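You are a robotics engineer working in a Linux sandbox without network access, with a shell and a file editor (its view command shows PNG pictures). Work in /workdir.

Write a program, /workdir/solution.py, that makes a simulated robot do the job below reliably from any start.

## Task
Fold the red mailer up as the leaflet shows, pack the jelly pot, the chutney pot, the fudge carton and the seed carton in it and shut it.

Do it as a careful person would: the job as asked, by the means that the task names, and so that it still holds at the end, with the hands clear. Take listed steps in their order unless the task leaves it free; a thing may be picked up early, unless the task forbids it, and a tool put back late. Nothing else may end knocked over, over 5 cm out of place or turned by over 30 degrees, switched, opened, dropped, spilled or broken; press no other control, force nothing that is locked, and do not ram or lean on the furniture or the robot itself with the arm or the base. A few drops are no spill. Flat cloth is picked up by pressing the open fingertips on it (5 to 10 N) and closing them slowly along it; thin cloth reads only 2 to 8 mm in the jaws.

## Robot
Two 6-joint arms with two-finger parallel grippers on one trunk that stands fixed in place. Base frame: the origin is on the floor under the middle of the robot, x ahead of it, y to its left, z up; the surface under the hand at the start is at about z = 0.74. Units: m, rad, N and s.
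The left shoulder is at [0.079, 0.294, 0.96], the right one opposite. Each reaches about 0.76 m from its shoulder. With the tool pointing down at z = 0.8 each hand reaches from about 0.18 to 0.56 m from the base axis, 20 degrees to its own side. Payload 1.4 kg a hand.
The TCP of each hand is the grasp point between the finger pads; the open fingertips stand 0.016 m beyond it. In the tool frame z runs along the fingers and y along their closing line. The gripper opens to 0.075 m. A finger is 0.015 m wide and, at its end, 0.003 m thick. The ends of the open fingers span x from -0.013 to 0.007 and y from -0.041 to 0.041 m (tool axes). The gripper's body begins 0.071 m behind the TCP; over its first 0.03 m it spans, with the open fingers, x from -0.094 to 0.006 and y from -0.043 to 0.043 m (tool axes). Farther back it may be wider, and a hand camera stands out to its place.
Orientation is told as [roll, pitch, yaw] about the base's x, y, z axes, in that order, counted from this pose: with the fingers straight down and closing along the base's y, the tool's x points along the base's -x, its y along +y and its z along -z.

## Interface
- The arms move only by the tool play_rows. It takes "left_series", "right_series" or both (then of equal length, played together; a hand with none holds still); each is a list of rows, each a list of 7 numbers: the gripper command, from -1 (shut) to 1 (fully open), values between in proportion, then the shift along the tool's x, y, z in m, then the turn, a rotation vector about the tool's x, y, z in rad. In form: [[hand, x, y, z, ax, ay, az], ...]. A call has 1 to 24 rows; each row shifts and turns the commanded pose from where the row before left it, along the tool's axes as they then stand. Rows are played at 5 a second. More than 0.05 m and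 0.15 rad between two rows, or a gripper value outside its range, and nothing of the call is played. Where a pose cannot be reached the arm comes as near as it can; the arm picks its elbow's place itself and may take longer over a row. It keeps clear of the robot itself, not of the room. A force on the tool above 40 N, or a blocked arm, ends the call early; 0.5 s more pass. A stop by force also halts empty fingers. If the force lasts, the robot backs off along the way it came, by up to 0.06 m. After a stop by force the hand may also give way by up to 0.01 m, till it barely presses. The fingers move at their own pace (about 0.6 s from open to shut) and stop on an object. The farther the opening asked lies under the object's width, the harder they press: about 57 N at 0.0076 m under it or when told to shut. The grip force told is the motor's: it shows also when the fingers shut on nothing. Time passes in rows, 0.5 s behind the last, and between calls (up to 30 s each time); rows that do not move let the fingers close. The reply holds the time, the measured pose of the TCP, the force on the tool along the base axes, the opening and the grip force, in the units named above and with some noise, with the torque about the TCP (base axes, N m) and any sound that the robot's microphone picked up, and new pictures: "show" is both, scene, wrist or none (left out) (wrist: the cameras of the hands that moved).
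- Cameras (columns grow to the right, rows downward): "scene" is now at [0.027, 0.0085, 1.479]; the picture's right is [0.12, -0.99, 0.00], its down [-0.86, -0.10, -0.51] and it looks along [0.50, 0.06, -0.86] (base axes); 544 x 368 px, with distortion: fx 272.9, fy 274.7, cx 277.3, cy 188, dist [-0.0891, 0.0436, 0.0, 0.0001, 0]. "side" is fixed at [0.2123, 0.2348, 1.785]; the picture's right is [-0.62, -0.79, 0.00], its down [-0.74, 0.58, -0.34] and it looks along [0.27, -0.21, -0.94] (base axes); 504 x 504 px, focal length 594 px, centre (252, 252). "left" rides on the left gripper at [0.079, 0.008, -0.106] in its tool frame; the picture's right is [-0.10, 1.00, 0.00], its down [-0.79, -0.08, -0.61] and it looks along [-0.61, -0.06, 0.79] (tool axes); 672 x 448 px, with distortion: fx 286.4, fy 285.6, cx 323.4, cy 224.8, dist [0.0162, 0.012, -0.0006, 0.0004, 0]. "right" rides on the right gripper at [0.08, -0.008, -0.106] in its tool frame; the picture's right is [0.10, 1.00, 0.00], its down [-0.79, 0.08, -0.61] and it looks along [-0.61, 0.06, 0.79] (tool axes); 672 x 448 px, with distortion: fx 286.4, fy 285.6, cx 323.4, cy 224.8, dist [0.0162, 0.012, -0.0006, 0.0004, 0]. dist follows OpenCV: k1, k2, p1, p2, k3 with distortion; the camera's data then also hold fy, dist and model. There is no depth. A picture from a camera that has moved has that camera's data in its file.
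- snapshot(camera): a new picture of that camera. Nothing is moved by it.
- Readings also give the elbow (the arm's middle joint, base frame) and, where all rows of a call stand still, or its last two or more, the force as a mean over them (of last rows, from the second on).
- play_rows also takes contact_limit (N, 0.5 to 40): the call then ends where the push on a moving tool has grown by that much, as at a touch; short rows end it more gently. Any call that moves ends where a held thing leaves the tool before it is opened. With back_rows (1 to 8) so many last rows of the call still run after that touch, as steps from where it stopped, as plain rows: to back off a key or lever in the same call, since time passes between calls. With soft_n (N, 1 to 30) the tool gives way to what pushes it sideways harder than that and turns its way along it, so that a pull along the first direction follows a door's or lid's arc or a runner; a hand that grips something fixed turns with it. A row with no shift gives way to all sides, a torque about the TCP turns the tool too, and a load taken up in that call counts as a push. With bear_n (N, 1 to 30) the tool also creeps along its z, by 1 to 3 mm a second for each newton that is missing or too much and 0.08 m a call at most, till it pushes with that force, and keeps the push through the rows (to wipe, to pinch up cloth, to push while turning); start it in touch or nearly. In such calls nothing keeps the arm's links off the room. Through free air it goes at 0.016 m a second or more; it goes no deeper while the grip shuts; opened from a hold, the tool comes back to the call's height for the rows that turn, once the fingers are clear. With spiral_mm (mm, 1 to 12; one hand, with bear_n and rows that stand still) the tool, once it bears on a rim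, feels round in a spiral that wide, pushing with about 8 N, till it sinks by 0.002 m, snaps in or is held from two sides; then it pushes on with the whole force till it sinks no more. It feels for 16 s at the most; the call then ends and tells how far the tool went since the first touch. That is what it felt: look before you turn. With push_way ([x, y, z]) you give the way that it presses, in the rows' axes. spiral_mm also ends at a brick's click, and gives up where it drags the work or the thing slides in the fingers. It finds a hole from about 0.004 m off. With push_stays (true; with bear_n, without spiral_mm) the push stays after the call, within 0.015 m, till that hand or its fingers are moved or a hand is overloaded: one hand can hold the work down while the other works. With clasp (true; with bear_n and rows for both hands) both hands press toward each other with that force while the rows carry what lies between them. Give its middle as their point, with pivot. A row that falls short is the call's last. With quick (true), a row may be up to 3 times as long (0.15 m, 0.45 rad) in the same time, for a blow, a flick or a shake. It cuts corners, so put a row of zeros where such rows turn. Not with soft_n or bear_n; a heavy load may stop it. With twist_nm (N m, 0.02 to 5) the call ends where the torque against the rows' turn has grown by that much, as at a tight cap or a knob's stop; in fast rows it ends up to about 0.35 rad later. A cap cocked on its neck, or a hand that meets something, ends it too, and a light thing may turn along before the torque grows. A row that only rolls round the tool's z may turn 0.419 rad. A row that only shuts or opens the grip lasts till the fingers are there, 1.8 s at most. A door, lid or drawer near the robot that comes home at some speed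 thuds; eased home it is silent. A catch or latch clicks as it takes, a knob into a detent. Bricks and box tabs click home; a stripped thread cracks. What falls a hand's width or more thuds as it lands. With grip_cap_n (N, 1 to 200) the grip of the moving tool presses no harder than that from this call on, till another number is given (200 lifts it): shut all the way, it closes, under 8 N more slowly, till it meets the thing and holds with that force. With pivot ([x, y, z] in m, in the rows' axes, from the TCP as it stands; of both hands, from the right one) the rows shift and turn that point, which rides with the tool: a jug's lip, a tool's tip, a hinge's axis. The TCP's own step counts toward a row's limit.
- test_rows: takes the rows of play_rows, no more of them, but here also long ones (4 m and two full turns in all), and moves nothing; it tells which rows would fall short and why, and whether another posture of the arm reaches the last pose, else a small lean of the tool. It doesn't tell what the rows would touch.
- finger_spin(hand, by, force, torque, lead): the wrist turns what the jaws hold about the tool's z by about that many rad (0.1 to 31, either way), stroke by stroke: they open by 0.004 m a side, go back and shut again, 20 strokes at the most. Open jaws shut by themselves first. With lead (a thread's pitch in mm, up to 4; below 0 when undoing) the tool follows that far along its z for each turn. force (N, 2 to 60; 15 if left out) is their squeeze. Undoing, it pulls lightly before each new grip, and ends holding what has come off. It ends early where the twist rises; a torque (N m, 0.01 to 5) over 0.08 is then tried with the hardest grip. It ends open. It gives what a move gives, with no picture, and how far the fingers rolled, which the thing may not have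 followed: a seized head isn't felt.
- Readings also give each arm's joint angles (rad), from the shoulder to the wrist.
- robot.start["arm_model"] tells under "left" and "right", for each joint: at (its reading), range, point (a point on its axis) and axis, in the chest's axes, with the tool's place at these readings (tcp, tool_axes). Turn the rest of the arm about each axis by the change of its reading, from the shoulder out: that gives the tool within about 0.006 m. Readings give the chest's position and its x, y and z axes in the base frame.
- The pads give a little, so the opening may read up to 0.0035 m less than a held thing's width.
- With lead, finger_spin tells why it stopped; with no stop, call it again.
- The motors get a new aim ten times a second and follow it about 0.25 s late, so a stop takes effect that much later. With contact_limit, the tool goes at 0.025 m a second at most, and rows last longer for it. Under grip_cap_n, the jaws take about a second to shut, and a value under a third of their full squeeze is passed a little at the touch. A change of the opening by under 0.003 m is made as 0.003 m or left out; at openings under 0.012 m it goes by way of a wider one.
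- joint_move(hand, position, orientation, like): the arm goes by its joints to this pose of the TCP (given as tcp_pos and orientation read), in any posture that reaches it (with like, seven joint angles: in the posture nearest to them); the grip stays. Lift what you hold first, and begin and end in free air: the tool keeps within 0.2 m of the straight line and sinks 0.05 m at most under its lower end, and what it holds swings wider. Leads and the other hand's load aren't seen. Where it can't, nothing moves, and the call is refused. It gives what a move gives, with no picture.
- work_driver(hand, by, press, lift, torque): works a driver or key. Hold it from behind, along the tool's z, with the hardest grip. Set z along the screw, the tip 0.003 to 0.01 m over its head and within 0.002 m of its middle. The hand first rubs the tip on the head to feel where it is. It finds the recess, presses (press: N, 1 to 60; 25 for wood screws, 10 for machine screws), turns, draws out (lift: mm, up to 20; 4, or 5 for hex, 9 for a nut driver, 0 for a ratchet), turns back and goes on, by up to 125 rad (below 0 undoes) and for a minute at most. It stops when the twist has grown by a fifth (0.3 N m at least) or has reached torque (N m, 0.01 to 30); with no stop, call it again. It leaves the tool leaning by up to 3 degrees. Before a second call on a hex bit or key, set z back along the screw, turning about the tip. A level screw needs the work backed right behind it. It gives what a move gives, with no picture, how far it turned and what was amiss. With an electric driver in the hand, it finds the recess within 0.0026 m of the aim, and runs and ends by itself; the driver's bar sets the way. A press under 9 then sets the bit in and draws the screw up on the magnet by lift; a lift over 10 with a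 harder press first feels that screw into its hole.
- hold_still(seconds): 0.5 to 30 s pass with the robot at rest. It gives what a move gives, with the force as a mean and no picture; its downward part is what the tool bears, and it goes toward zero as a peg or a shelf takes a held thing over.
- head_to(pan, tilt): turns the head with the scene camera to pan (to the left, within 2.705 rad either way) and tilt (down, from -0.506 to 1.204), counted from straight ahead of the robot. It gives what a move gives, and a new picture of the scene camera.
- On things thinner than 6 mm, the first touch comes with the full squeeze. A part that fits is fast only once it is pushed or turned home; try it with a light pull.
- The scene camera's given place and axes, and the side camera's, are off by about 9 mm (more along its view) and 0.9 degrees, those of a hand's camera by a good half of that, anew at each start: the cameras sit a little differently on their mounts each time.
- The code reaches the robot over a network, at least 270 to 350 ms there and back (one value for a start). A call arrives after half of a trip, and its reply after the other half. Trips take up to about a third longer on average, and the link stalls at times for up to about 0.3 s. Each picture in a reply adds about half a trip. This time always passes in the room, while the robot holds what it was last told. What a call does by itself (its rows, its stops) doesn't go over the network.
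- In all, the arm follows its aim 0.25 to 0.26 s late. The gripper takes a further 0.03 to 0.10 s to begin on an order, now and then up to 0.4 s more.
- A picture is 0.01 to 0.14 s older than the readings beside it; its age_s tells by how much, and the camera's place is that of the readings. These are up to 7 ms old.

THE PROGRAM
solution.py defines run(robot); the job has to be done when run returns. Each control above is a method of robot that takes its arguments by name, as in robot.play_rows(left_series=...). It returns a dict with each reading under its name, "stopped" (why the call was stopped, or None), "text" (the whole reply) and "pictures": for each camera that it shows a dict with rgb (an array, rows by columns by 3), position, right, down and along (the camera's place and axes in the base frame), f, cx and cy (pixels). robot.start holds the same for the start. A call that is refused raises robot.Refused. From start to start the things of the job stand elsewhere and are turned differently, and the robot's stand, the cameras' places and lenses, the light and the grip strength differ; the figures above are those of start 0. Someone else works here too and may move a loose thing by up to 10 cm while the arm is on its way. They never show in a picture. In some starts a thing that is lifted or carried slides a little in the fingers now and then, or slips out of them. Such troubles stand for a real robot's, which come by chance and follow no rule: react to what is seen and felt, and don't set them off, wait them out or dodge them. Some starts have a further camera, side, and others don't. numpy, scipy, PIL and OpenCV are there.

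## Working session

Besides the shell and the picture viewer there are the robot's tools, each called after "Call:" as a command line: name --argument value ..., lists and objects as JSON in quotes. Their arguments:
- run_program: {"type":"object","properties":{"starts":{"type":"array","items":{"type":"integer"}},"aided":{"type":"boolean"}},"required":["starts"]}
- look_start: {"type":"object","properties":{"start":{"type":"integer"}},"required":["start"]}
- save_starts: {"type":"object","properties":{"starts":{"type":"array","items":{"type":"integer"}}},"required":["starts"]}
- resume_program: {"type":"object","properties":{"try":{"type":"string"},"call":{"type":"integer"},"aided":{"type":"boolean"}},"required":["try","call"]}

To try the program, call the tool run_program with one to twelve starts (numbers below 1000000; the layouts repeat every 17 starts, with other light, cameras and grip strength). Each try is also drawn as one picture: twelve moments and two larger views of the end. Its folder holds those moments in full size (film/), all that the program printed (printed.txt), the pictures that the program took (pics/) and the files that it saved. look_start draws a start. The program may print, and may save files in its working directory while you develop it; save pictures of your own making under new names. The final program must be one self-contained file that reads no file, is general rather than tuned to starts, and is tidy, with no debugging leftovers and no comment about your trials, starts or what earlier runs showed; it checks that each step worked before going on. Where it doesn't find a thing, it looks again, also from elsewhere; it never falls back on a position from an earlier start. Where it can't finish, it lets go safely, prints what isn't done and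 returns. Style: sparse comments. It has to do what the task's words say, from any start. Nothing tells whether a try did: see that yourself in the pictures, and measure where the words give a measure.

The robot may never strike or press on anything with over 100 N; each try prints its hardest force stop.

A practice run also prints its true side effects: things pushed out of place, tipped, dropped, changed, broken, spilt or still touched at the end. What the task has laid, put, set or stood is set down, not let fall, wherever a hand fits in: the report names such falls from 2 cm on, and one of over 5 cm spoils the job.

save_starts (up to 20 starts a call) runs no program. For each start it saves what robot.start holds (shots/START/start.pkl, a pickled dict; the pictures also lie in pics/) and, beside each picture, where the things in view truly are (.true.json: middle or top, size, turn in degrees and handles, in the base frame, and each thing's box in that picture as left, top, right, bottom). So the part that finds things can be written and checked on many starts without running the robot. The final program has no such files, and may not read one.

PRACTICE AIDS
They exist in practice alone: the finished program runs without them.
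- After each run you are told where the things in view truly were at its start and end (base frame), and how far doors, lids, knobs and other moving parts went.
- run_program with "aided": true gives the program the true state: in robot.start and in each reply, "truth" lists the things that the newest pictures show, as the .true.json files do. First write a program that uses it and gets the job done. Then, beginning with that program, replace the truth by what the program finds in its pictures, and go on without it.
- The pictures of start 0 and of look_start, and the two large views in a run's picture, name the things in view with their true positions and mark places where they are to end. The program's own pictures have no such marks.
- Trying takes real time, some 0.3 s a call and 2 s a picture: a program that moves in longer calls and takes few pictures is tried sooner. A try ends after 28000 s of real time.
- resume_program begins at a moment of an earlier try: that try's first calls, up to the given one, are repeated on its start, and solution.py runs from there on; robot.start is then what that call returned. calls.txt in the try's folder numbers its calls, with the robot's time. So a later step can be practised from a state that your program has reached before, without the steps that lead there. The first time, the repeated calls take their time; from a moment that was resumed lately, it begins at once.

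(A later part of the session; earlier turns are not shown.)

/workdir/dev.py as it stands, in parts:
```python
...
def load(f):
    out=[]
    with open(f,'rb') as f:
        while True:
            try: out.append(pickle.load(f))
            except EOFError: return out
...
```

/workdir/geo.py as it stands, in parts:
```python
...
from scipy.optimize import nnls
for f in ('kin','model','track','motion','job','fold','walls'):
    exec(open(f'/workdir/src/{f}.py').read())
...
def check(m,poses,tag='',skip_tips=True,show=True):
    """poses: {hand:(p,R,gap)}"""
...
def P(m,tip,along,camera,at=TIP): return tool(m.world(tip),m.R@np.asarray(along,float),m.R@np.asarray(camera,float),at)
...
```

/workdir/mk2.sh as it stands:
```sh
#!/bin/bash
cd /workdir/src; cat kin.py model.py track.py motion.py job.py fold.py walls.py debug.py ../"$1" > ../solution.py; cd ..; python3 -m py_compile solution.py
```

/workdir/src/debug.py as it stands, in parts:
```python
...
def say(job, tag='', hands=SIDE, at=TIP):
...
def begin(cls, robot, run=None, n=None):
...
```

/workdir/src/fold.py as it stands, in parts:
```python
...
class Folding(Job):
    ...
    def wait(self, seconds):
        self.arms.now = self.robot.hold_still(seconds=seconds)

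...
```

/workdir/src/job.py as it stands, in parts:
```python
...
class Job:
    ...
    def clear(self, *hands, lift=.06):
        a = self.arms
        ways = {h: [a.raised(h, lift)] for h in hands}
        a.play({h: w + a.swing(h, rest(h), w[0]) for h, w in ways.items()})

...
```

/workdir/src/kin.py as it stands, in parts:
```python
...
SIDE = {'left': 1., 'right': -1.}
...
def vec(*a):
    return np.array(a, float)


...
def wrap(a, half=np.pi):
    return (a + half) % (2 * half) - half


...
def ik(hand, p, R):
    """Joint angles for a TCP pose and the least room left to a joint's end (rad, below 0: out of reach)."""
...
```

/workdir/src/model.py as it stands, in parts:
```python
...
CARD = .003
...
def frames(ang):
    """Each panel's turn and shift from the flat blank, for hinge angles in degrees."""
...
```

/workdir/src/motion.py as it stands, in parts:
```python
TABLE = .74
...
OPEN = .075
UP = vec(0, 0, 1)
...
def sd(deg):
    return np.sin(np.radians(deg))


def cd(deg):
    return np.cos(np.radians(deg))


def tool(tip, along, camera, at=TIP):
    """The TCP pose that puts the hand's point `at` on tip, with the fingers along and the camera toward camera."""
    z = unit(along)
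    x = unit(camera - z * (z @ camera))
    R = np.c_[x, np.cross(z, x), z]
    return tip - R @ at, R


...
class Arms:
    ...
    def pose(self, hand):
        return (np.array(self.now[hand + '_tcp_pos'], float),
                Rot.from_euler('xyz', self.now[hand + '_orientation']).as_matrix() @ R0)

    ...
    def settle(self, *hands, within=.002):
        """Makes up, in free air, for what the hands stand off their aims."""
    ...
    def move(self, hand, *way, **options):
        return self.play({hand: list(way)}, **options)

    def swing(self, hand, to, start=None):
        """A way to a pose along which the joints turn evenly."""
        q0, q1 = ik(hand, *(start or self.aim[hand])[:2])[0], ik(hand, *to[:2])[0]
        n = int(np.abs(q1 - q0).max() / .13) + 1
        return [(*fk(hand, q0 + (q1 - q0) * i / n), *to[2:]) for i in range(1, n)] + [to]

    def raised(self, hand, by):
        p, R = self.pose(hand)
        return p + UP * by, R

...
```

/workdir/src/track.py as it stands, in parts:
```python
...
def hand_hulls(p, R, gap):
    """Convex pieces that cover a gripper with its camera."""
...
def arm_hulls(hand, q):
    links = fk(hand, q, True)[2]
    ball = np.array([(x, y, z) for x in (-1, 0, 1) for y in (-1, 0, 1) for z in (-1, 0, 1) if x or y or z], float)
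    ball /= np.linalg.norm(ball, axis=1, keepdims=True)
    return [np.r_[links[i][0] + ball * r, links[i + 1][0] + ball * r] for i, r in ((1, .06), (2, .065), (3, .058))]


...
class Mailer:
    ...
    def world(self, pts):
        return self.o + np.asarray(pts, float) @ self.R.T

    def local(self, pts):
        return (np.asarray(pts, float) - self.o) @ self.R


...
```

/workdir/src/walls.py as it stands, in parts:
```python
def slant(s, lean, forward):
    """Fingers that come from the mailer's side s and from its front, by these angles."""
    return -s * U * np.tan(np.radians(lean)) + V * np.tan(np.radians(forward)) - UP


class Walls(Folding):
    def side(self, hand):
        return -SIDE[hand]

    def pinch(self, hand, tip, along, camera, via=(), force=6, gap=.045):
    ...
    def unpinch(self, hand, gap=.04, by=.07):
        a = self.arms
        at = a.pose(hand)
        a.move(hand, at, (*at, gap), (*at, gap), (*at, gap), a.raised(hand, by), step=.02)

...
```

View /workdir/tmp/a.png

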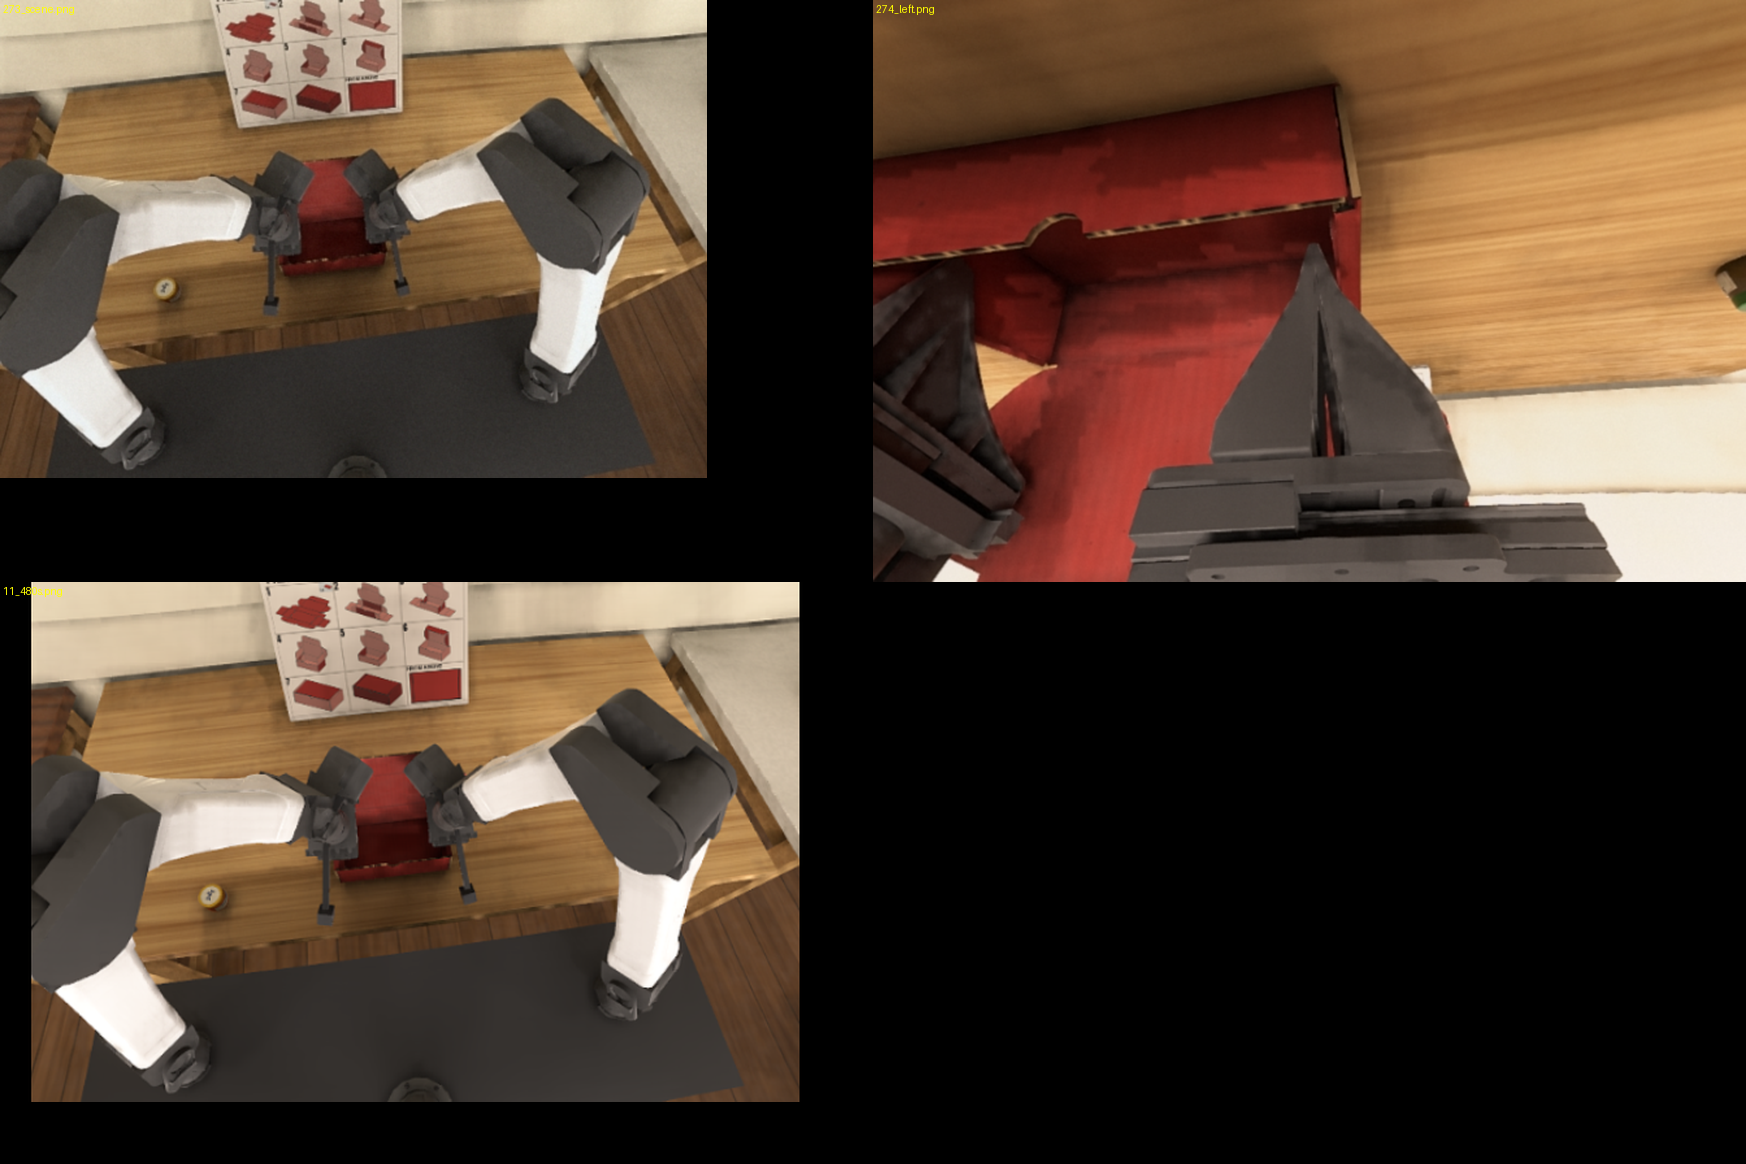

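```bash
cd /workdir && cat tmp/lay.py; python3 - <<'E'
import json,glob,numpy as np
for s in range(17):
    T={}
    for f in glob.glob(f'shots/{s}/pics/*.true.json'):
        d=json.load(open(f)); 
        for t in (d if isinstance(d,list) else d.get('things',d)):
            T[t['name']]=t
    if s==9: print([T[k] for k in T if 'mailer ' not in k])
    o=f'{s:2d} '
    for k in ('red mailer','jelly pot','chutney pot','fudge carton','seed carton'):
        t=T.get(k)
        o+= f"{k[0]}({t['centre'][0]:.2f},{t['centre'][1]:.2f},{t.get('yaw',0):.0f}) " if t else k[0]+'(?) '
    print(o, 'side' if glob.glob(f'shots/{s}/pics/*side.png') else '')
E
```

```text
import json,glob,numpy as np
for s in range(17):
    T={}
    for f in glob.glob(f'shots/{s}/pics/*.true.json'):
        d=json.load(open(f))
        for t in (d if isinstance(d,list) else d['things']): T[t['name']]=t
    m=T['red mailer']; o=f"{s:2d} M({m['centre'][0]:.3f},{m['centre'][1]:.3f},{m['yaw']:.0f}) "
    for n in ('jelly pot','chutney pot','fudge carton','seed carton'):
        t=T.get(n)
        o+= f"{n[0]}({t['centre'][0]:.2f},{t['centre'][1]:.2f}) " if t else n[0]+'? '
    print(o,[k for k in T if not k.startswith('red mailer') and k.split()[-1] not in('pot','carton')], 'side' if glob.glob(f'shots/{s}/pics/*side.png') else '')
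    if s==0:
        for k,t in T.items():
            if 'handles' in t: print('   ',k,t['handles'])
 0 r(0.46,0.01,86) j(0.57,0.36,-75) c(0.38,0.31,141) f(0.55,-0.22,-166) s(0.34,-0.29,-130)  side
 1 r(0.37,0.10,-82) j(0.34,0.40,21) c(0.58,0.35,109) f(0.35,-0.21,-67) s(0.47,-0.27,-97)  side
 2 r(0.42,0.09,-121) j(0.42,0.46,-19) c(0.45,0.34,159) f(0.35,-0.30,103) s(0.46,-0.35,33)  side
 3 r(0.35,-0.07,8) j(0.23,0.24,-139) c(0.33,0.26,80) f(0.35,-0.33,-131) s(0.44,-0.34,-140)  side
 4 r(0.49,0.06,-40) j(0.39,0.51,-126) c(0.50,0.37,-58) f(0.69,-0.19,161) s(0.46,-0.27,65)  side
 5 r(0.46,-0.15,-68) j(0.49,0.14,25) c(0.45,0.26,133) f(0.63,-0.51,178) s(0.49,-0.48,171)  side
 6 r(0.37,-0.03,-16) j(0.27,0.43,10) c(0.57,0.20,-62) f(0.55,-0.36,-146) s(0.36,-0.23,65)  side
 7 r(0.45,0.08,-34) j(0.42,0.34,16) c(0.31,0.33,78) f(0.57,-0.34,98) s(0.51,-0.14,-3)  side
 8 r(0.42,0.07,-48) j(0.36,0.29,-144) c(0.32,0.50,95) f(0.32,-0.26,-34) s(0.50,-0.32,-112)  side
[{'name': 'red mailer', 'centre': [0.377, -0.114, 0.741], 'size': [0.206, 0.118, 0.003], 'yaw': -80.0, 'tilt': 0, 'foot_top_z': [0.74, 0.743], 'box': [133, 116, 322, 232]}, {'name': 'jelly pot', 'centre': [0.328, 0.328, 0.756], 'size': [0.044, 0.044, 0.032], 'yaw': -15.0, 'tilt': 0, 'foot_top_z': [0.74, 0.772], 'box': [617, 65, 681, 128]}, {'name': 'chutney pot', 'centre': [0.538, 0.393, 0.756], 'size': [0.044, 0.044, 0.032], 'yaw': 62.0, 'tilt': 0, 'foot_top_z': [0.74, 0.772], 'box': [588, 226, 645, 264]}, {'name': 'fudge carton', 'centre': [0.326, -0.467, 0.75], 'size': [0.06, 0.034, 0.02], 'yaw': 87.0, 'tilt': 0, 'foot_top_z': [0.74, 0.76], 'box': [-28, 177, -16, 195]}, {'name': 'seed carton', 'centre': [0.398, -0.538, 0.749], 'size': [0.056, 0.038, 0.018], 'yaw': -38.0, 'tilt': 0, 'foot_top_z': [0.74, 0.758], 'box': [-28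, 223, -21, 244]}]
 9 r(0.38,-0.11,-80) j(0.33,0.33,-15) c(0.54,0.39,62) f(0.33,-0.47,87) s(0.40,-0.54,-38)  side
10 r(0.44,-0.01,50) j(0.41,0.42,8) c(0.60,0.24,-125) f(0.55,-0.20,-102) s(0.40,-0.37,85)  side
11 r(0.34,0.11,-88) j(0.25,0.30,-34) c(0.57,0.26,-123) f(0.34,-0.20,40) s(0.30,-0.30,-172)  side
12 r(0.32,0.12,-105) j(0.34,0.57,47) c(0.32,0.48,-28) f(0.29,-0.17,-124) s(0.41,-0.14,-97)  side
13 r(0.44,-0.12,-133) j(0.38,0.13,4) c(0.61,0.27,-154) f(0.44,-0.52,-129) s(0.51,-0.42,116)  side
14 r(0.34,0.01,-85) j(0.49,0.52,-53) c(0.26,0.37,62) f(0.23,-0.22,9) s(0.52,-0.24,57)  side
15 r(0.39,-0.04,-124) j(0.57,0.28,-89) c(0.31,0.29,-172) f(0.37,-0.45,143) s(0.37,-0.29,-180)  side
16 r(0.30,-0.00,-103) j(0.24,0.37,-172) c(0.38,0.45,-66) f(0.27,-0.36,88) s(0.38,-0.27,69)  side
```

```bash
cd /workdir && cat > src/pack.py <<'E'


# hand, length, width, height, place in the tray, tilt of the fingers
GOODS = {'jelly pot': ('left', .044, .044, .032, (-.046, .027), 33),
         'chutney pot': ('left', .044, .044, .032, (-.046, -.02), 25),
         'fudge carton': ('right', .06, .034, .02, (.052, .004), 28),
         'seed carton': ('right', .056, .038, .018, (.003, .004), 28)}
GRASP = vec(-.002, 0, .008)


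def room(hand, p, R):
    """How freely the arm stands at a pose, clear of its joints' ends and of the trunk; below 0 it can't."""
    q, free = ik(hand, p, R)
    pts = np.vstack(hand_hulls(p, R, OPEN)[4:] + arm_hulls(hand, q)[2:])
    trunk = np.maximum(pts[:, 0] - .185, np.abs(pts[:, 2] - .885) - .07).min()
    return min(free - .04, 10 * trunk)


def gripping(point, heading, tilt):
    ahead = vec(cd(heading), sd(heading), 0)
    return tool(point, ahead * sd(tilt) - UP * cd(tilt), -ahead, GRASP)


class Packing(Walls):
    def lean_lid(self, hand):
        a, s = self.arms, self.side(hand)

        def at(angle, r=.09):
            tip = vec(s * .03, .0575 + r * sd(angle), .06 + r * cd(angle))
            return (*self.pose(tip, slant(s, 25, 55), s * U - .5 * V), 0)

        a.move(hand, *a.swing(hand, at(-40, .11)), at(-20), *[at(x) for x in (0, 20, 42)], step=.02)
        self.wait(2)
        say(self, 'leant', [hand])  #D
        a.move(hand, at(20), at(-10), at(-40, .11), step=.025)

    def take(self, name, spot, yaw):
        a, (hand, length, width, height, _, tilt) = self.arms, GOODS[name]
        point = vec(*spot[:2], TABLE + .004 + .45 * height)
        radial = np.degrees(np.arctan2(spot[1] - .3 * SIDE[hand], spot[0] - .06))
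        headings = radial + np.arange(-90, 91, 15) if length == width else (yaw, yaw + 180)
        heading = max(headings, key=lambda h: min(.3, *[room(hand, *gripping(point + UP * z, h, tilt)) for z in (0, .1)])
                      - .001 * abs(wrap(h - radial, 180)))

        def at(z, gap):
            return (*gripping(point + UP * z, heading, tilt), gap)

        a.move(hand, *a.swing(hand, at(.1, OPEN)), at(.04, OPEN))
        a.settle(hand)
        a.move(hand, at(0, OPEN), at(0, OPEN), step=.02)
        a.move(hand, *[at(0, 0)] * 3, grip_cap_n=14)
        a.move(hand, at(.03, 0), at(.12, 0), carrying=True)
        say(self, 'took', [hand])  #D

    def put(self, name):
        a, (hand, length, width, height, place, tilt) = self.arms, GOODS[name]
        point = self.box.world((*place, CARD + .004 + .45 * height))

        def at(z, gap):
            return (*gripping(point + UP * z, self.box.yaw + 90, tilt), gap)

        a.move(hand, *a.swing(hand, at(.11, 0)), at(.075, 0), carrying=True)
        a.settle(hand)
        a.move(hand, at(.02, 0), at(-.003, 0), at(-.003, 0), step=.015, carrying=True)
        say(self, 'down', [hand])  #D
        a.move(hand, *[at(-.001, width + .008)] * 3)
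        a.move(hand, at(.03, width + .008), at(.11, width + .008), step=.025)
        say(self, 'put', [hand])  #D
E
sed -i 's/walls.py debug.py/walls.py pack.py lid.py debug.py/' mk2.sh; sed -i "s/'walls'):/'walls','pack','lid'):/" geo.py; touch src/lid.py
cat > exp/x14.py <<'E'


class T(Packing):
    def look(s):
        s.robot.snapshot(camera='scene'); s.box = Mailer(*s.robot.place(), s.robot.ang())
def run(robot):
    j = begin(T, robot, '044_start9', 44); a = j.arms; j.look()
    a.move('left', a.raised('left', .06))
    j.lean_lid('left'); j.unpinch('right', .03, .08); j.clear('left', 'right', lift=.02); j.look(); say(j, 'lean')
    for name in GOODS:
        t = j.robot.T[name]
        j.take(name, t['centre'], t['yaw']); j.look(); j.put(name); j.robot.snapshot(camera=GOODS[name][0])
        t = j.robot.T[name]; print(name, j.box.local(t['centre']), t['yaw'] - j.box.yaw, t['tilt'])
        if name[0] in 'cs': j.clear(GOODS[name][0], lift=.0)
    j.look(); say(j, 'end')
E
./mk2.sh exp/x14.py && cat > t2.py <<'E'
from geo import *
base={'back':88,'front':88}
for n in 'RL': base.update({'outer'+n:90,'top'+n:90,'inner'+n:90,'fear'+n:90,'bear'+n:90})
for ang in (-40,-20,0,20,42):
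    m=Mailer((.393,0,TABLE),-90,{**base,'lid':min(10,-ang)}); r=.09 if ang>-40 else .11; s=-1
    check(m,{'left':P(m,vec(s * .03, .0575 + r * sd(ang), .06 + r * cd(ang)), slant(s, 25, 55), s * U - .5 * V),'right':P(m,vec(.0995,-.01,.032),slant(0,0,28),-V)},str(ang))
m=Mailer((.393,0,TABLE),-90,{**base,'lid':-12})
for n,(hand, length, width, height, place, tilt) in GOODS.items():
    for z in (0,.11):
        ps=gripping(m.world((*place, CARD + .004 + .45 * height+z)),0,tilt); check(m,{hand:(*ps,width+.008)},f'{n} {room(hand,*ps):.2f}')
E
python3 t2.py
```

```text
-40 | l room 0.71(J3) body 46 tab 148 fingB-tuck 71 | r room 0.90(J3) body 59 tab 85 fingA-fearR 0 | hh 4
-20 | l room 0.80(J3) body 78 tab 148 fingB-tuck 31 | r room 0.90(J3) body 59 tab 85 fingA-fearR 0 | hh 0
0 | l room 0.89(J3) body 103 tab 154 fingB-lid 20 | r room 0.90(J3) body 59 tab 85 fingA-fearR 0 | hh 0
20 | l room 0.98(J3) body 119 tab 148 fingB-lid 24 | r room 0.90(J3) body 59 tab 85 fingA-fearR 0 | hh 6
42 | l room 1.06(J3) body 132 tab 131 fingA-lid 25 | r room 0.90(J3) body 59 tab 85 fingA-fearR 0 | hh 1
jelly pot 0.67 | l room 1.12(J3) body 94 tab 54 fingB-innerL 1 
jelly pot 0.67 | l room 1.05(J4) body 92 tab 164 body-tuck 30 
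chutney pot 0.31 | l room 1.09(J3) body 56 tab 74 fingB-innerL 3 
chutney pot 0.31 | l room 0.90(J4) body 61 tab 184 body-tuck 59 
fudge carton 0.50 | r room 1.10(J3) body 76 tab 61 fingA-innerR 0 
fudge carton 0.50 | r room 0.98(J4) body 76 tab 171 body-tuck 40 
seed carton 0.50 | r room 1.19(J5) body 76 tab 60 body-lid 13 
seed carton 0.50 | r room 0.89(J4) body 76 tab 170 body-tuck 40 
```

```bash
cd /workdir && sed -i 's/tip = vec(s \* .03, .0575/tip = vec(s * .04, .0575/; s/slant(s, 25, 55), s \* U - .5 \* V), 0)/slant(s, 20, 62), -V), 0)/' src/pack.py && sed -i 's/s \* .03, .0575/s * .04, .0575/; s/slant(s, 25, 55), s \* U - .5 \* V)/slant(s, 20, 62), -V)/' t2.py && python3 t2.py | head -5; ./mk2.sh exp/x14.py
```

```text
-40 | l room 0.55(J3) body 37 tab 105 fingA-tuck 62 | r room 0.90(J3) body 59 tab 85 fingA-fearR 0 | hh 58
-20 | l room 0.65(J3) body 77 tab 105 fingA-tuck 23 | r room 0.90(J3) body 59 tab 85 fingA-fearR 0 | hh 55
0 | l room 0.75(J3) body 101 tab 110 fingB-tuck 13 | r room 0.90(J3) body 59 tab 85 fingA-fearR 0 | hh 58
20 | l room 0.84(J3) body 117 tab 105 fingB-tuck 23 | r room 0.90(J3) body 59 tab 85 fingA-fearR 0 | hh 62
42 | l room 0.93(J3) body 131 tab 87 fingB-lid 24 | r room 0.90(J3) body 59 tab 85 fingA-fearR 0 | hh 62
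```

Call:
resume_program --try "runs/044_start9" --call 228 --aided true

```text
start 9: the program ran to its end; ended at 615 s after 65 calls; force stops 0; side effects: none; picture: runs/045_start9/film.png
truly, at the start (base frame, m): red mailer middle [0.377, -0.114, 0.741], turned -80.0 degrees; jelly pot middle [0.328, 0.328, 0.756], turned -15.0 degrees; red mailer inside top [0.381, -0.114, 0.743], turned -80.0 degrees; chutney pot middle [0.538, 0.393, 0.756], turned 62.0 degrees; fudge carton middle [0.326, -0.467, 0.75], turned 87.0 degrees; seed carton middle [0.398, -0.538, 0.749], turned -38.0 degrees; red mailer left front ear middle [0.27, -0.005, 0.741], turned to -0.0 degrees (shut 90.0, open 0.0); red mailer left wall top middle [0.349, 0.048, 0.741], turned to 0.0 degrees (shut 90.0, open 0.0); red mailer left inner wall middle [0.343, 0.079, 0.741], turned to 0.0 degrees (shut 90.0, open 0.0); red mailer left outer wall middle [0.354, 0.016, 0.741], turned to -0.0 degrees (shut 90.0, open 0.0); red mailer front wall middle [0.291, -0.13, 0.741], turned to 0.0 degrees (shut 90.0, open 0.0); red mailer left back ear middle [0.441, 0.025, 0.741], turned to 0.0 degrees (shut 90.0, open 0.0); red mailer right front ear middle [0.314, -0.253, 0.741], turned to -0.0 degrees (shut 90.0, open 0.0); red mailer right outer wall middle [0.4, -0.245, 0.741], turned to -0.0 degrees (shut 90.0, open 0.0); red mailer right wall top middle [0.406, -0.277, 0.741], turned to 0.0 degrees (shut 90.0, open 0.0); red mailer right inner wall middle [0.412, -0.308, 0.741], turned to 0.0 degrees (shut 90.0, open 0.0)
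truly, at the end (base frame, m): red mailer middle [0.409, 0.085, 0.741], turned -75.0 degrees; jelly pot middle [0.428, 0.125, 0.759], turned -65.0 degrees; red mailer inside top [0.413, 0.086, 0.743], turned -75.0 degrees; chutney pot middle [0.382, 0.113, 0.759], turned 67.0 degrees; fudge carton middle [0.424, 0.023, 0.753], turned -168.0 degrees; seed carton middle [0.441, 0.004, 0.782], turned 15.0 degrees; red mailer left lid wing middle [0.442, 0.211, 0.858], turned to -0.4 degrees (shut 90.0, open 0.0); red mailer left wall top middle [0.383, 0.182, 0.8], turned to 81.1 degrees (shut 90.0, open 0.0); red mailer left outer wall middle [0.382, 0.185, 0.771], turned to 89.6 degrees (shut 90.0, open 0.0); red mailer left inner wall middle [0.384, 0.178, 0.772], turned to 98.1 degrees (shut 90.0, open 0.0); red mailer tuck flap middle [0.478, 0.103, 0.939], turned to -1.0 degrees (shut 90.0, open 0.0); red mailer lid middle [0.471, 0.101, 0.857], turned to -4.0 degrees (shut 90.0, open 0.0); red mailer front wall middle [0.351, 0.07, 0.77], turned to 89.4 degrees (shut 90.0, open 0.0); red mailer back wall middle [0.466, 0.1, 0.771], turned to 89.4 degrees (shut 90.0, open 0.0); red mailer right front ear middle [0.402, -0.021, 0.769], turned to 89.5 degrees (shut 90.0, open 0.0); red mailer right wall top middle [0.434, -0.012, 0.799], turned to 92.1 degrees (shut 90.0, open 0.0)
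truly, parts that move: red mailer left front ear turns from 90 (shut) to 0 (open) degrees: -0 at the start, -0 to 90 on the way, 89.5 at the end; red mailer left wall top turns from 90 (shut) to 0 (open) degrees: 0 at the start, 0 to 99.6 on the way, 81.1 at the end; red mailer left inner wall turns from 90 (shut) to 0 (open) degrees: 0 at the start, 0 to 109.9 on the way, 98.1 at the end; red mailer left outer wall turns from 90 (shut) to 0 (open) degrees: -0 at the start, -0 to 90.4 on the way, 89.6 at the end; red mailer front wall turns from 90 (shut) to 0 (open) degrees: 0 at the start, 0 to 89.4 on the way, 89.4 at the end; red mailer left back ear turns from 90 (shut) to 0 (open) degrees: 0 at the start, 0 to 149.9 on the way, 89.5 at the end; red mailer right front ear turns from 90 (shut) to 0 (open) degrees: -0 at the start, -0 to 90 on the way, 89.5 at the end; red mailer right outer wall turns from 90 (shut) to 0 (open) degrees: -0 at the start, -0 to 90.4 on the way, 89.5 at the end
#4 leant l[-35 114 126] F[-0.1  1.6 -0.2] g0 | M[5 6 2] y-2 t0 | back=86 lid=-17
#8 lean l[-324 -145  194] F[-0.6  0.2  3.9] g0 r[325 -95 209] F[ 2.2 -1.4  6.5] g30 | M[0 0 1] y0 t0 | back=89 lid=-3 topR=93
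#14 took l[-331 -114  133] F[-0.2  0.1 -0.5] g44 | M[0 0 1] y0 t0 | 
#18 down l[-45  29  13] F[ 0.   0.8 -1.2] g44 | M[0 0 1] y0 t0 | 
#20 put l[-43  31 128] F[ 0.   0.9 -1.8] g52 | M[0 0 1] y0 t0 | 
jelly pot [-0.037  0.025  0.019] 12.0 0
#27 took l[-404   89  128] F[-0.4  0.8 -1.3] g43 | M[-3  0  1] y-1 t0 | 
#32 down l[-45 -13  16] F[ 0.4  1.1 -3.6] g43 | M[6 1 1] y-1 t0 | 
#34 put l[-45 -12 127] F[ 0.2  0.2 -2. ] g52 | M[6 1 1] y-1 t0 | 
chutney pot [-0.032 -0.019  0.019] 142.0 0
#42 took r[473 -54 130] F[ 1.4  1.2 -5.9] g34 | M[6 1 1] y-1 t0 | 
#46 down r[49  6 12] F[-0.5  1.4 -3.8] g34 | M[-5  4  1] y4 t0 | 
#48 put r[ 50   5 117] F[ 0.2 -0.2  0.4] g42 | M[-3  4  1] y5 t0 | 
fudge carton [0.055 0.007 0.013] 271.0 0
#55 took r[529  33 129] F[ 0.3  1.4 -2.8] g38 | M[-3  4  1] y5 t0 | 
#60 down r[-16  31  62] F[ -3.5   6.9 -18.5] g38 | M[-93 -18   2] y16 t0 | lid=-6
#62 put r[  1   7 122] F[ 0.3 -0.8  0.8] g46 | M[-92 -18   1] y16 t0 | lid=-4
seed carton [-0.011  0.016  0.042] 106.0 89
#65 end l[-264  -40  200] F[-0.6 -0.1  1.6] g52 r[ 375 -210  202] F[ 0.1 -0.5  0.3] g46 | M[0 0 1] y0 t0 |
```

```bash
cd /workdir && ls runs/045_start9/pics | grep png; python3 - <<'E'
from dev import *
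L=load('runs/045_start9/log.pkl')
for d in L:
    for t in d['r'].get('truth') or []:
        if t['name'] in('seed carton','fudge carton'): print(d['n'],t['name'],t['centre'],t['yaw'],t['tilt'])
for n in (40,53,55):
    r=L[n]['r']; print(n,L[n]['call'],r['right_tcp_pos'],r['right_orientation'],r['right_finger_gap'])
E
```

```text
277_left.png
278_scene.png
285_scene.png
292_scene.png
298_left.png
305_scene.png
312_left.png
321_scene.png
327_right.png
334_scene.png
341_right.png
343_scene.png
0 fudge carton [0.326, -0.467, 0.75] 87.0 0
0 seed carton [0.398, -0.538, 0.749] -38.0 0
1 fudge carton [0.326, -0.467, 0.75] 87.0 0
1 seed carton [0.398, -0.538, 0.749] -38.0 0
2 fudge carton [0.326, -0.467, 0.75] 87.0 0
2 seed carton [0.398, -0.538, 0.749] -38.0 0
3 fudge carton [0.326, -0.467, 0.75] 87.0 0
3 seed carton [0.398, -0.538, 0.749] -38.0 0
4 fudge carton [0.326, -0.467, 0.75] 87.0 0
4 seed carton [0.398, -0.538, 0.749] -38.0 0
5 fudge carton [0.326, -0.467, 0.75] 87.0 0
5 seed carton [0.398, -0.538, 0.749] -38.0 0
6 fudge carton [0.326, -0.467, 0.75] 87.0 0
6 seed carton [0.398, -0.538, 0.749] -38.0 0
7 fudge carton [0.326, -0.467, 0.75] 87.0 0
7 seed carton [0.398, -0.538, 0.749] -38.0 0
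8 fudge carton [0.326, -0.467, 0.75] 87.0 0
8 seed carton [0.398, -0.538, 0.749] -38.0 0
9 fudge carton [0.326, -0.467, 0.75] 87.0 0
9 seed carton [0.398, -0.538, 0.749] -38.0 0
10 fudge carton [0.326, -0.467, 0.75] 87.0 0
10 seed carton [0.398, -0.538, 0.749] -38.0 0
11 fudge carton [0.326, -0.467, 0.75] 87.0 0
11 seed carton [0.398, -0.538, 0.749] -38.0 0
12 fudge carton [0.326, -0.467, 0.75] 87.0 0
12 seed carton [0.398, -0.538, 0.749] -38.0 0
13 fudge carton [0.326, -0.467, 0.75] 87.0 0
13 seed carton [0.398, -0.538, 0.749] -38.0 0
14 fudge carton [0.326, -0.467, 0.75] 87.0 0
14 seed carton [0.398, -0.538, 0.749] -38.0 0
15 fudge carton [0.326, -0.467, 0.75] 87.0 0
15 seed carton [0.398, -0.538, 0.749] -38.0 0
16 fudge carton [0.326, -0.467, 0.75] 87.0 0
16 seed carton [0.398, -0.538, 0.749] -38.0 0
17 fudge carton [0.326, -0.467, 0.75] 87.0 0
17 seed carton [0.398, -0.538, 0.749] -38.0 0
18 fudge carton [0.326, -0.467, 0.75] 87.0 0
18 seed carton [0.398, -0.538, 0.749] -38.0 0
19 fudge carton [0.326, -0.467, 0.75] 87.0 0
19 seed carton [0.398, -0.538, 0.749] -38.0 0
20 fudge carton [0.326, -0.467, 0.75] 87.0 0
20 seed carton [0.398, -0.538, 0.749] -38.0 0
21 fudge carton [0.326, -0.467, 0.75] 87.0 0
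21 seed carton [0.398, -0.538, 0.749] -38.0 0
22 fudge carton [0.326, -0.467, 0.75] 87.0 0
22 seed carton [0.398, -0.538, 0.749] -38.0 0
23 fudge carton [0.326, -0.467, 0.75] 87.0 0
23 seed carton [0.398, -0.538, 0.749] -38.0 0
24 fudge carton [0.326, -0.467, 0.75] 87.0 0
24 seed carton [0.398, -0.538, 0.749] -38.0 0
25 fudge carton [0.326, -0.467, 0.75] 87.0 0
25 seed carton [0.398, -0.538, 0.749] -38.0 0
26 fudge carton [0.326, -0.467, 0.75] 87.0 0
26 seed carton [0.398, -0.538, 0.749] -38.0 0
27 fudge carton [0.326, -0.467, 0.75] 87.0 0
27 seed carton [0.398, -0.538, 0.749] -38.0 0
28 fudge carton [0.326, -0.467, 0.75] 87.0 0
28 seed carton [0.398, -0.538, 0.749] -38.0 0
29 fudge carton [0.326, -0.467, 0.75] 87.0 0
29 seed carton [0.398, -0.538, 0.749] -38.0 0
30 fudge carton [0.326, -0.467, 0.75] 87.0 0
30 seed carton [0.398, -0.538, 0.749] -38.0 0
31 fudge carton [0.326, -0.467, 0.75] 87.0 0
31 seed carton [0.398, -0.538, 0.749] -38.0 0
32 fudge carton [0.326, -0.467, 0.75] 87.0 0
32 seed carton [0.398, -0.538, 0.749] -38.0 0
33 fudge carton [0.326, -0.467, 0.75] 87.0 0
33 seed carton [0.398, -0.538, 0.749] -38.0 0
34 fudge carton [0.326, -0.467, 0.75] 87.0 0
34 seed carton [0.398, -0.538, 0.749] -38.0 0
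35 fudge carton [0.326, -0.467, 0.75] 87.0 0
35 seed carton [0.398, -0.538, 0.749] -38.0 0
36 fudge carton [0.326, -0.467, 0.75] 87.0 0
36 seed carton [0.398, -0.538, 0.749] -38.0 0
37 fudge carton [0.326, -0.467, 0.75] 87.0 0
37 seed carton [0.398, -0.538, 0.749] -38.0 0
38 fudge carton [0.326, -0.467, 0.75] 87.0 0
38 seed carton [0.398, -0.538, 0.749] -38.0 0
39 fudge carton [0.326, -0.467, 0.75] 87.0 0
39 seed carton [0.398, -0.538, 0.749] -38.0 0
40 fudge carton [0.326, -0.467, 0.75] 87.0 0
40 seed carton [0.398, -0.538, 0.749] -38.0 0
41 fudge carton [0.326, -0.467, 0.75] 87.0 0
41 seed carton [0.398, -0.538, 0.749] -38.0 0
42 fudge carton [0.327, -0.468, 0.873] 88.0 0
42 seed carton [0.398, -0.538, 0.749] -38.0 0
43 fudge carton [0.327, -0.468, 0.873] 88.0 0
43 seed carton [0.398, -0.538, 0.749] -38.0 0
44 fudge carton [0.418, -0.067, 0.825] 175.0 1
44 seed carton [0.398, -0.538, 0.749] -38.0 0
45 fudge carton [0.419, -0.066, 0.824] 174.0 1
45 seed carton [0.398, -0.538, 0.749] -38.0 0
46 fudge carton [0.422, -0.063, 0.754] 174.0 2
46 seed carton [0.398, -0.538, 0.749] -38.0 0
47 fudge carton [0.422, -0.065, 0.753] 175.0 0
47 seed carton [0.398, -0.538, 0.749] -38.0 0
48 fudge carton [0.422, -0.065, 0.753] 175.0 0
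48 seed carton [0.398, -0.538, 0.749] -38.0 0
49 fudge carton [0.422, -0.065, 0.753] 175.0 0
49 seed carton [0.398, -0.538, 0.749] -38.0 0
50 fudge carton [0.422, -0.065, 0.753] 176.0 0
50 seed carton [0.398, -0.538, 0.749] -38.0 0
51 fudge carton [0.422, -0.065, 0.753] 176.0 0
51 seed carton [0.398, -0.538, 0.749] -38.0 0
52 fudge carton [0.422, -0.065, 0.753] 176.0 0
52 seed carton [0.398, -0.538, 0.749] -38.0 0
53 fudge carton [0.422, -0.065, 0.753] 176.0 0
53 seed carton [0.398, -0.538, 0.749] -38.0 0
54 fudge carton [0.422, -0.065, 0.753] 176.0 0
54 seed carton [0.398, -0.538, 0.749] -38.0 0
55 fudge carton [0.422, -0.065, 0.753] 176.0 0
55 seed carton [0.397, -0.537, 0.87] -38.0 0
56 fudge carton [0.422, -0.065, 0.753] 176.0 0
56 seed carton [0.396, -0.537, 0.87] -38.0 0
57 fudge carton [0.423, 0.025, 0.753] -168.0 0
57 seed carton [0.432, -0.016, 0.82] -2.0 3
58 fudge carton [0.423, 0.025, 0.753] -168.0 0
58 seed carton [0.424, -0.016, 0.812] -1.0 3
59 fudge carton [0.423, 0.025, 0.753] -168.0 0
59 seed carton [0.426, -0.013, 0.821] -1.0 2
60 fudge carton [0.425, 0.025, 0.753] -168.0 0
60 seed carton [0.451, 0.004, 0.81] 0.0 4
61 fudge carton [0.425, 0.025, 0.753] -168.0 0
61 seed carton [0.451, 0.009, 0.782] 15.0 87
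62 fudge carton [0.424, 0.023, 0.753] -168.0 0
62 seed carton [0.441, 0.004, 0.782] 15.0 89
63 fudge carton [0.424, 0.023, 0.753] -168.0 0
63 seed carton [0.441, 0.004, 0.782] 15.0 89
64 fudge carton [0.424, 0.023, 0.753] -168.0 0
64 seed carton [0.441, 0.004, 0.782] 15.0 89
65 fudge carton [0.424, 0.023, 0.753] -168.0 0
65 seed carton [0.441, 0.004, 0.782] 15.0 89
40 play_rows [0.3266, -0.4615, 0.7627] [-0.005, -0.492, -1.62] 0.0748
53 play_rows [0.3946, -0.5362, 0.761] [-0.009, -0.495, -0.66] 0.0748
55 play_rows [0.393, -0.5351, 0.8827] [-0.012, -0.494, -0.661] 0.0377
```

View /workdir/runs/045_start9/film.png

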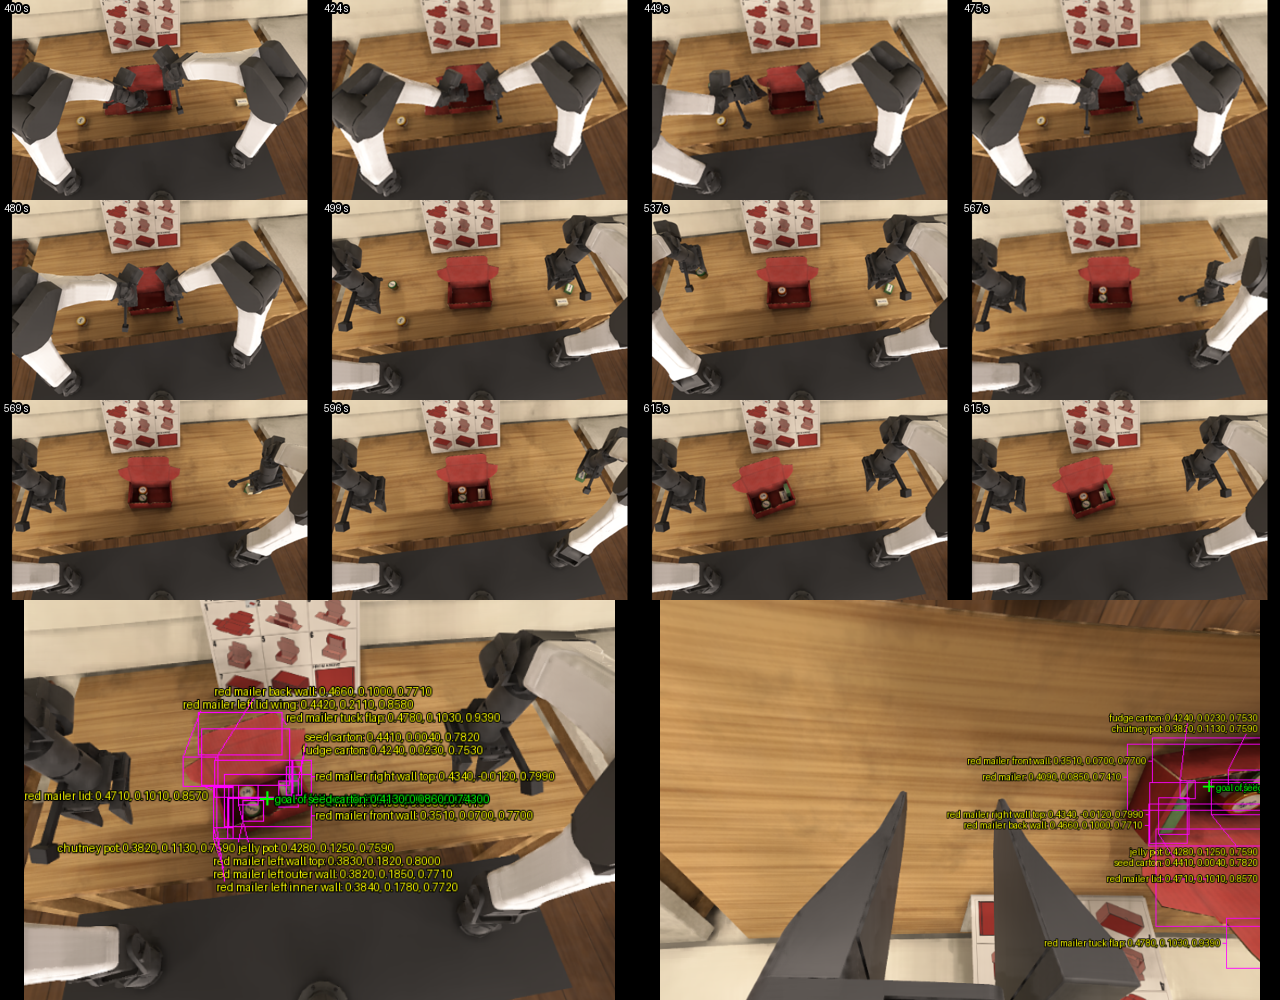

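```bash
cd /workdir
python3 - <<'E'
import re
s=open('/workdir/src/pack.py').read()
s=s.replace("a.move(hand, *a.swing(hand, at(.11, 0)), at(.075, 0), carrying=True)","a.move(hand, *a.swing(hand, (at(.13, 0)[0] - self.box.R @ V * .04 + UP * .01 + self.box.R @ U * self.side(hand) * .1 - self.box.R @ V * .02, *at(0, 0)[1:])), (at(.12, 0)[0] - self.box.R @ V * .04, *at(0, 0)[1:]), at(.075, 0), carrying=True)")
open('/workdir/src/pack.py','w').write(s)
E
cat > src/lid.py <<'E'


class Closing(Packing):
    def hold_front(self, hand):
        s = self.side(hand)
        self.pinch(hand, vec(s * .055, -.061, .037), slant(s, 33, 0), s * U, gap=.03)

    def wing(self, hand, stages, hold):
        a, s = self.arms, self.side(hand)
        R, shift = frames({**self.box.ang, 'lid': 0})['lid']

        def at(angle, lean, forward, r=.036, up=0.):
            tip = vec(s * (.092 + r * cd(angle) + .005 * sd(angle)), .183, CARD / 2 + r * sd(angle) - .005 * cd(angle))
            return (*self.pose(R @ tip + shift + UP * up, slant(s, lean, forward), s * U), 0)

        a.move(hand, *a.swing(hand, at(0, *stages[0][1:], r=.13, up=.02)), at(*stages[0], r=.1), at(*stages[0], r=.07))
        a.settle(hand)
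        for x in stages:
            a.move(hand, at(*x), step=.012)
            say(self, f'wing {x[0]}', [hand])  #D
        self.wait(hold)
        back = [x for x in stages[::-1] if x[0] > .45 * stages[-1][0] - 5]
        a.move(hand, *[at(*x) for x in back], at(*back[-1], r=.07), at(*back[-1], r=.11, up=.03), step=.02)
        say(self, 'off', [hand])  #D
E
cat > exp/x15.py <<'E'


class T(Closing):
    def look(s):
        s.box = Mailer(*s.robot.place(), s.robot.ang())
W = ((-35, 40, -10), (0, 50, 0), (30, 50, 20), (60, 45, 35), (90, 40, 45), (120, 40, 45), (150, 35, 45))
def run(robot):
    j = begin(T, robot, '045_start9', 56); a = j.arms; j.look()
    j.put('seed carton'); j.look()
    for name in GOODS:
        t = j.robot.T[name]; print(name, j.box.local(t['centre']), t['yaw'] - j.box.yaw, t['tilt'])
    a.move('right', a.raised('right', .02), (*j.pose(vec(.22, -.04, .15), slant(1, 30, 10), U), 0), grip_cap_n=200)
    a.move('left', *a.swing('left', (*j.pose(vec(-.22, -.06, .15), slant(-1, 30, 10), -U), 0)))
    j.hold_front('left'); j.look(); j.wing('right', W, 5); j.robot.snapshot(camera='scene')
    j.unpinch('left', .03); a.move('left', (*j.pose(vec(-.22, -.04, .15), slant(-1, 30, 10), -U), 0)); j.look()
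    j.hold_front('right'); j.look(); j.wing('left', W, 5); j.robot.snapshot(camera='scene')
    j.unpinch('right', .03); say(j, 'end')
E
./mk2.sh exp/x15.py
```

```text
(no output)
```

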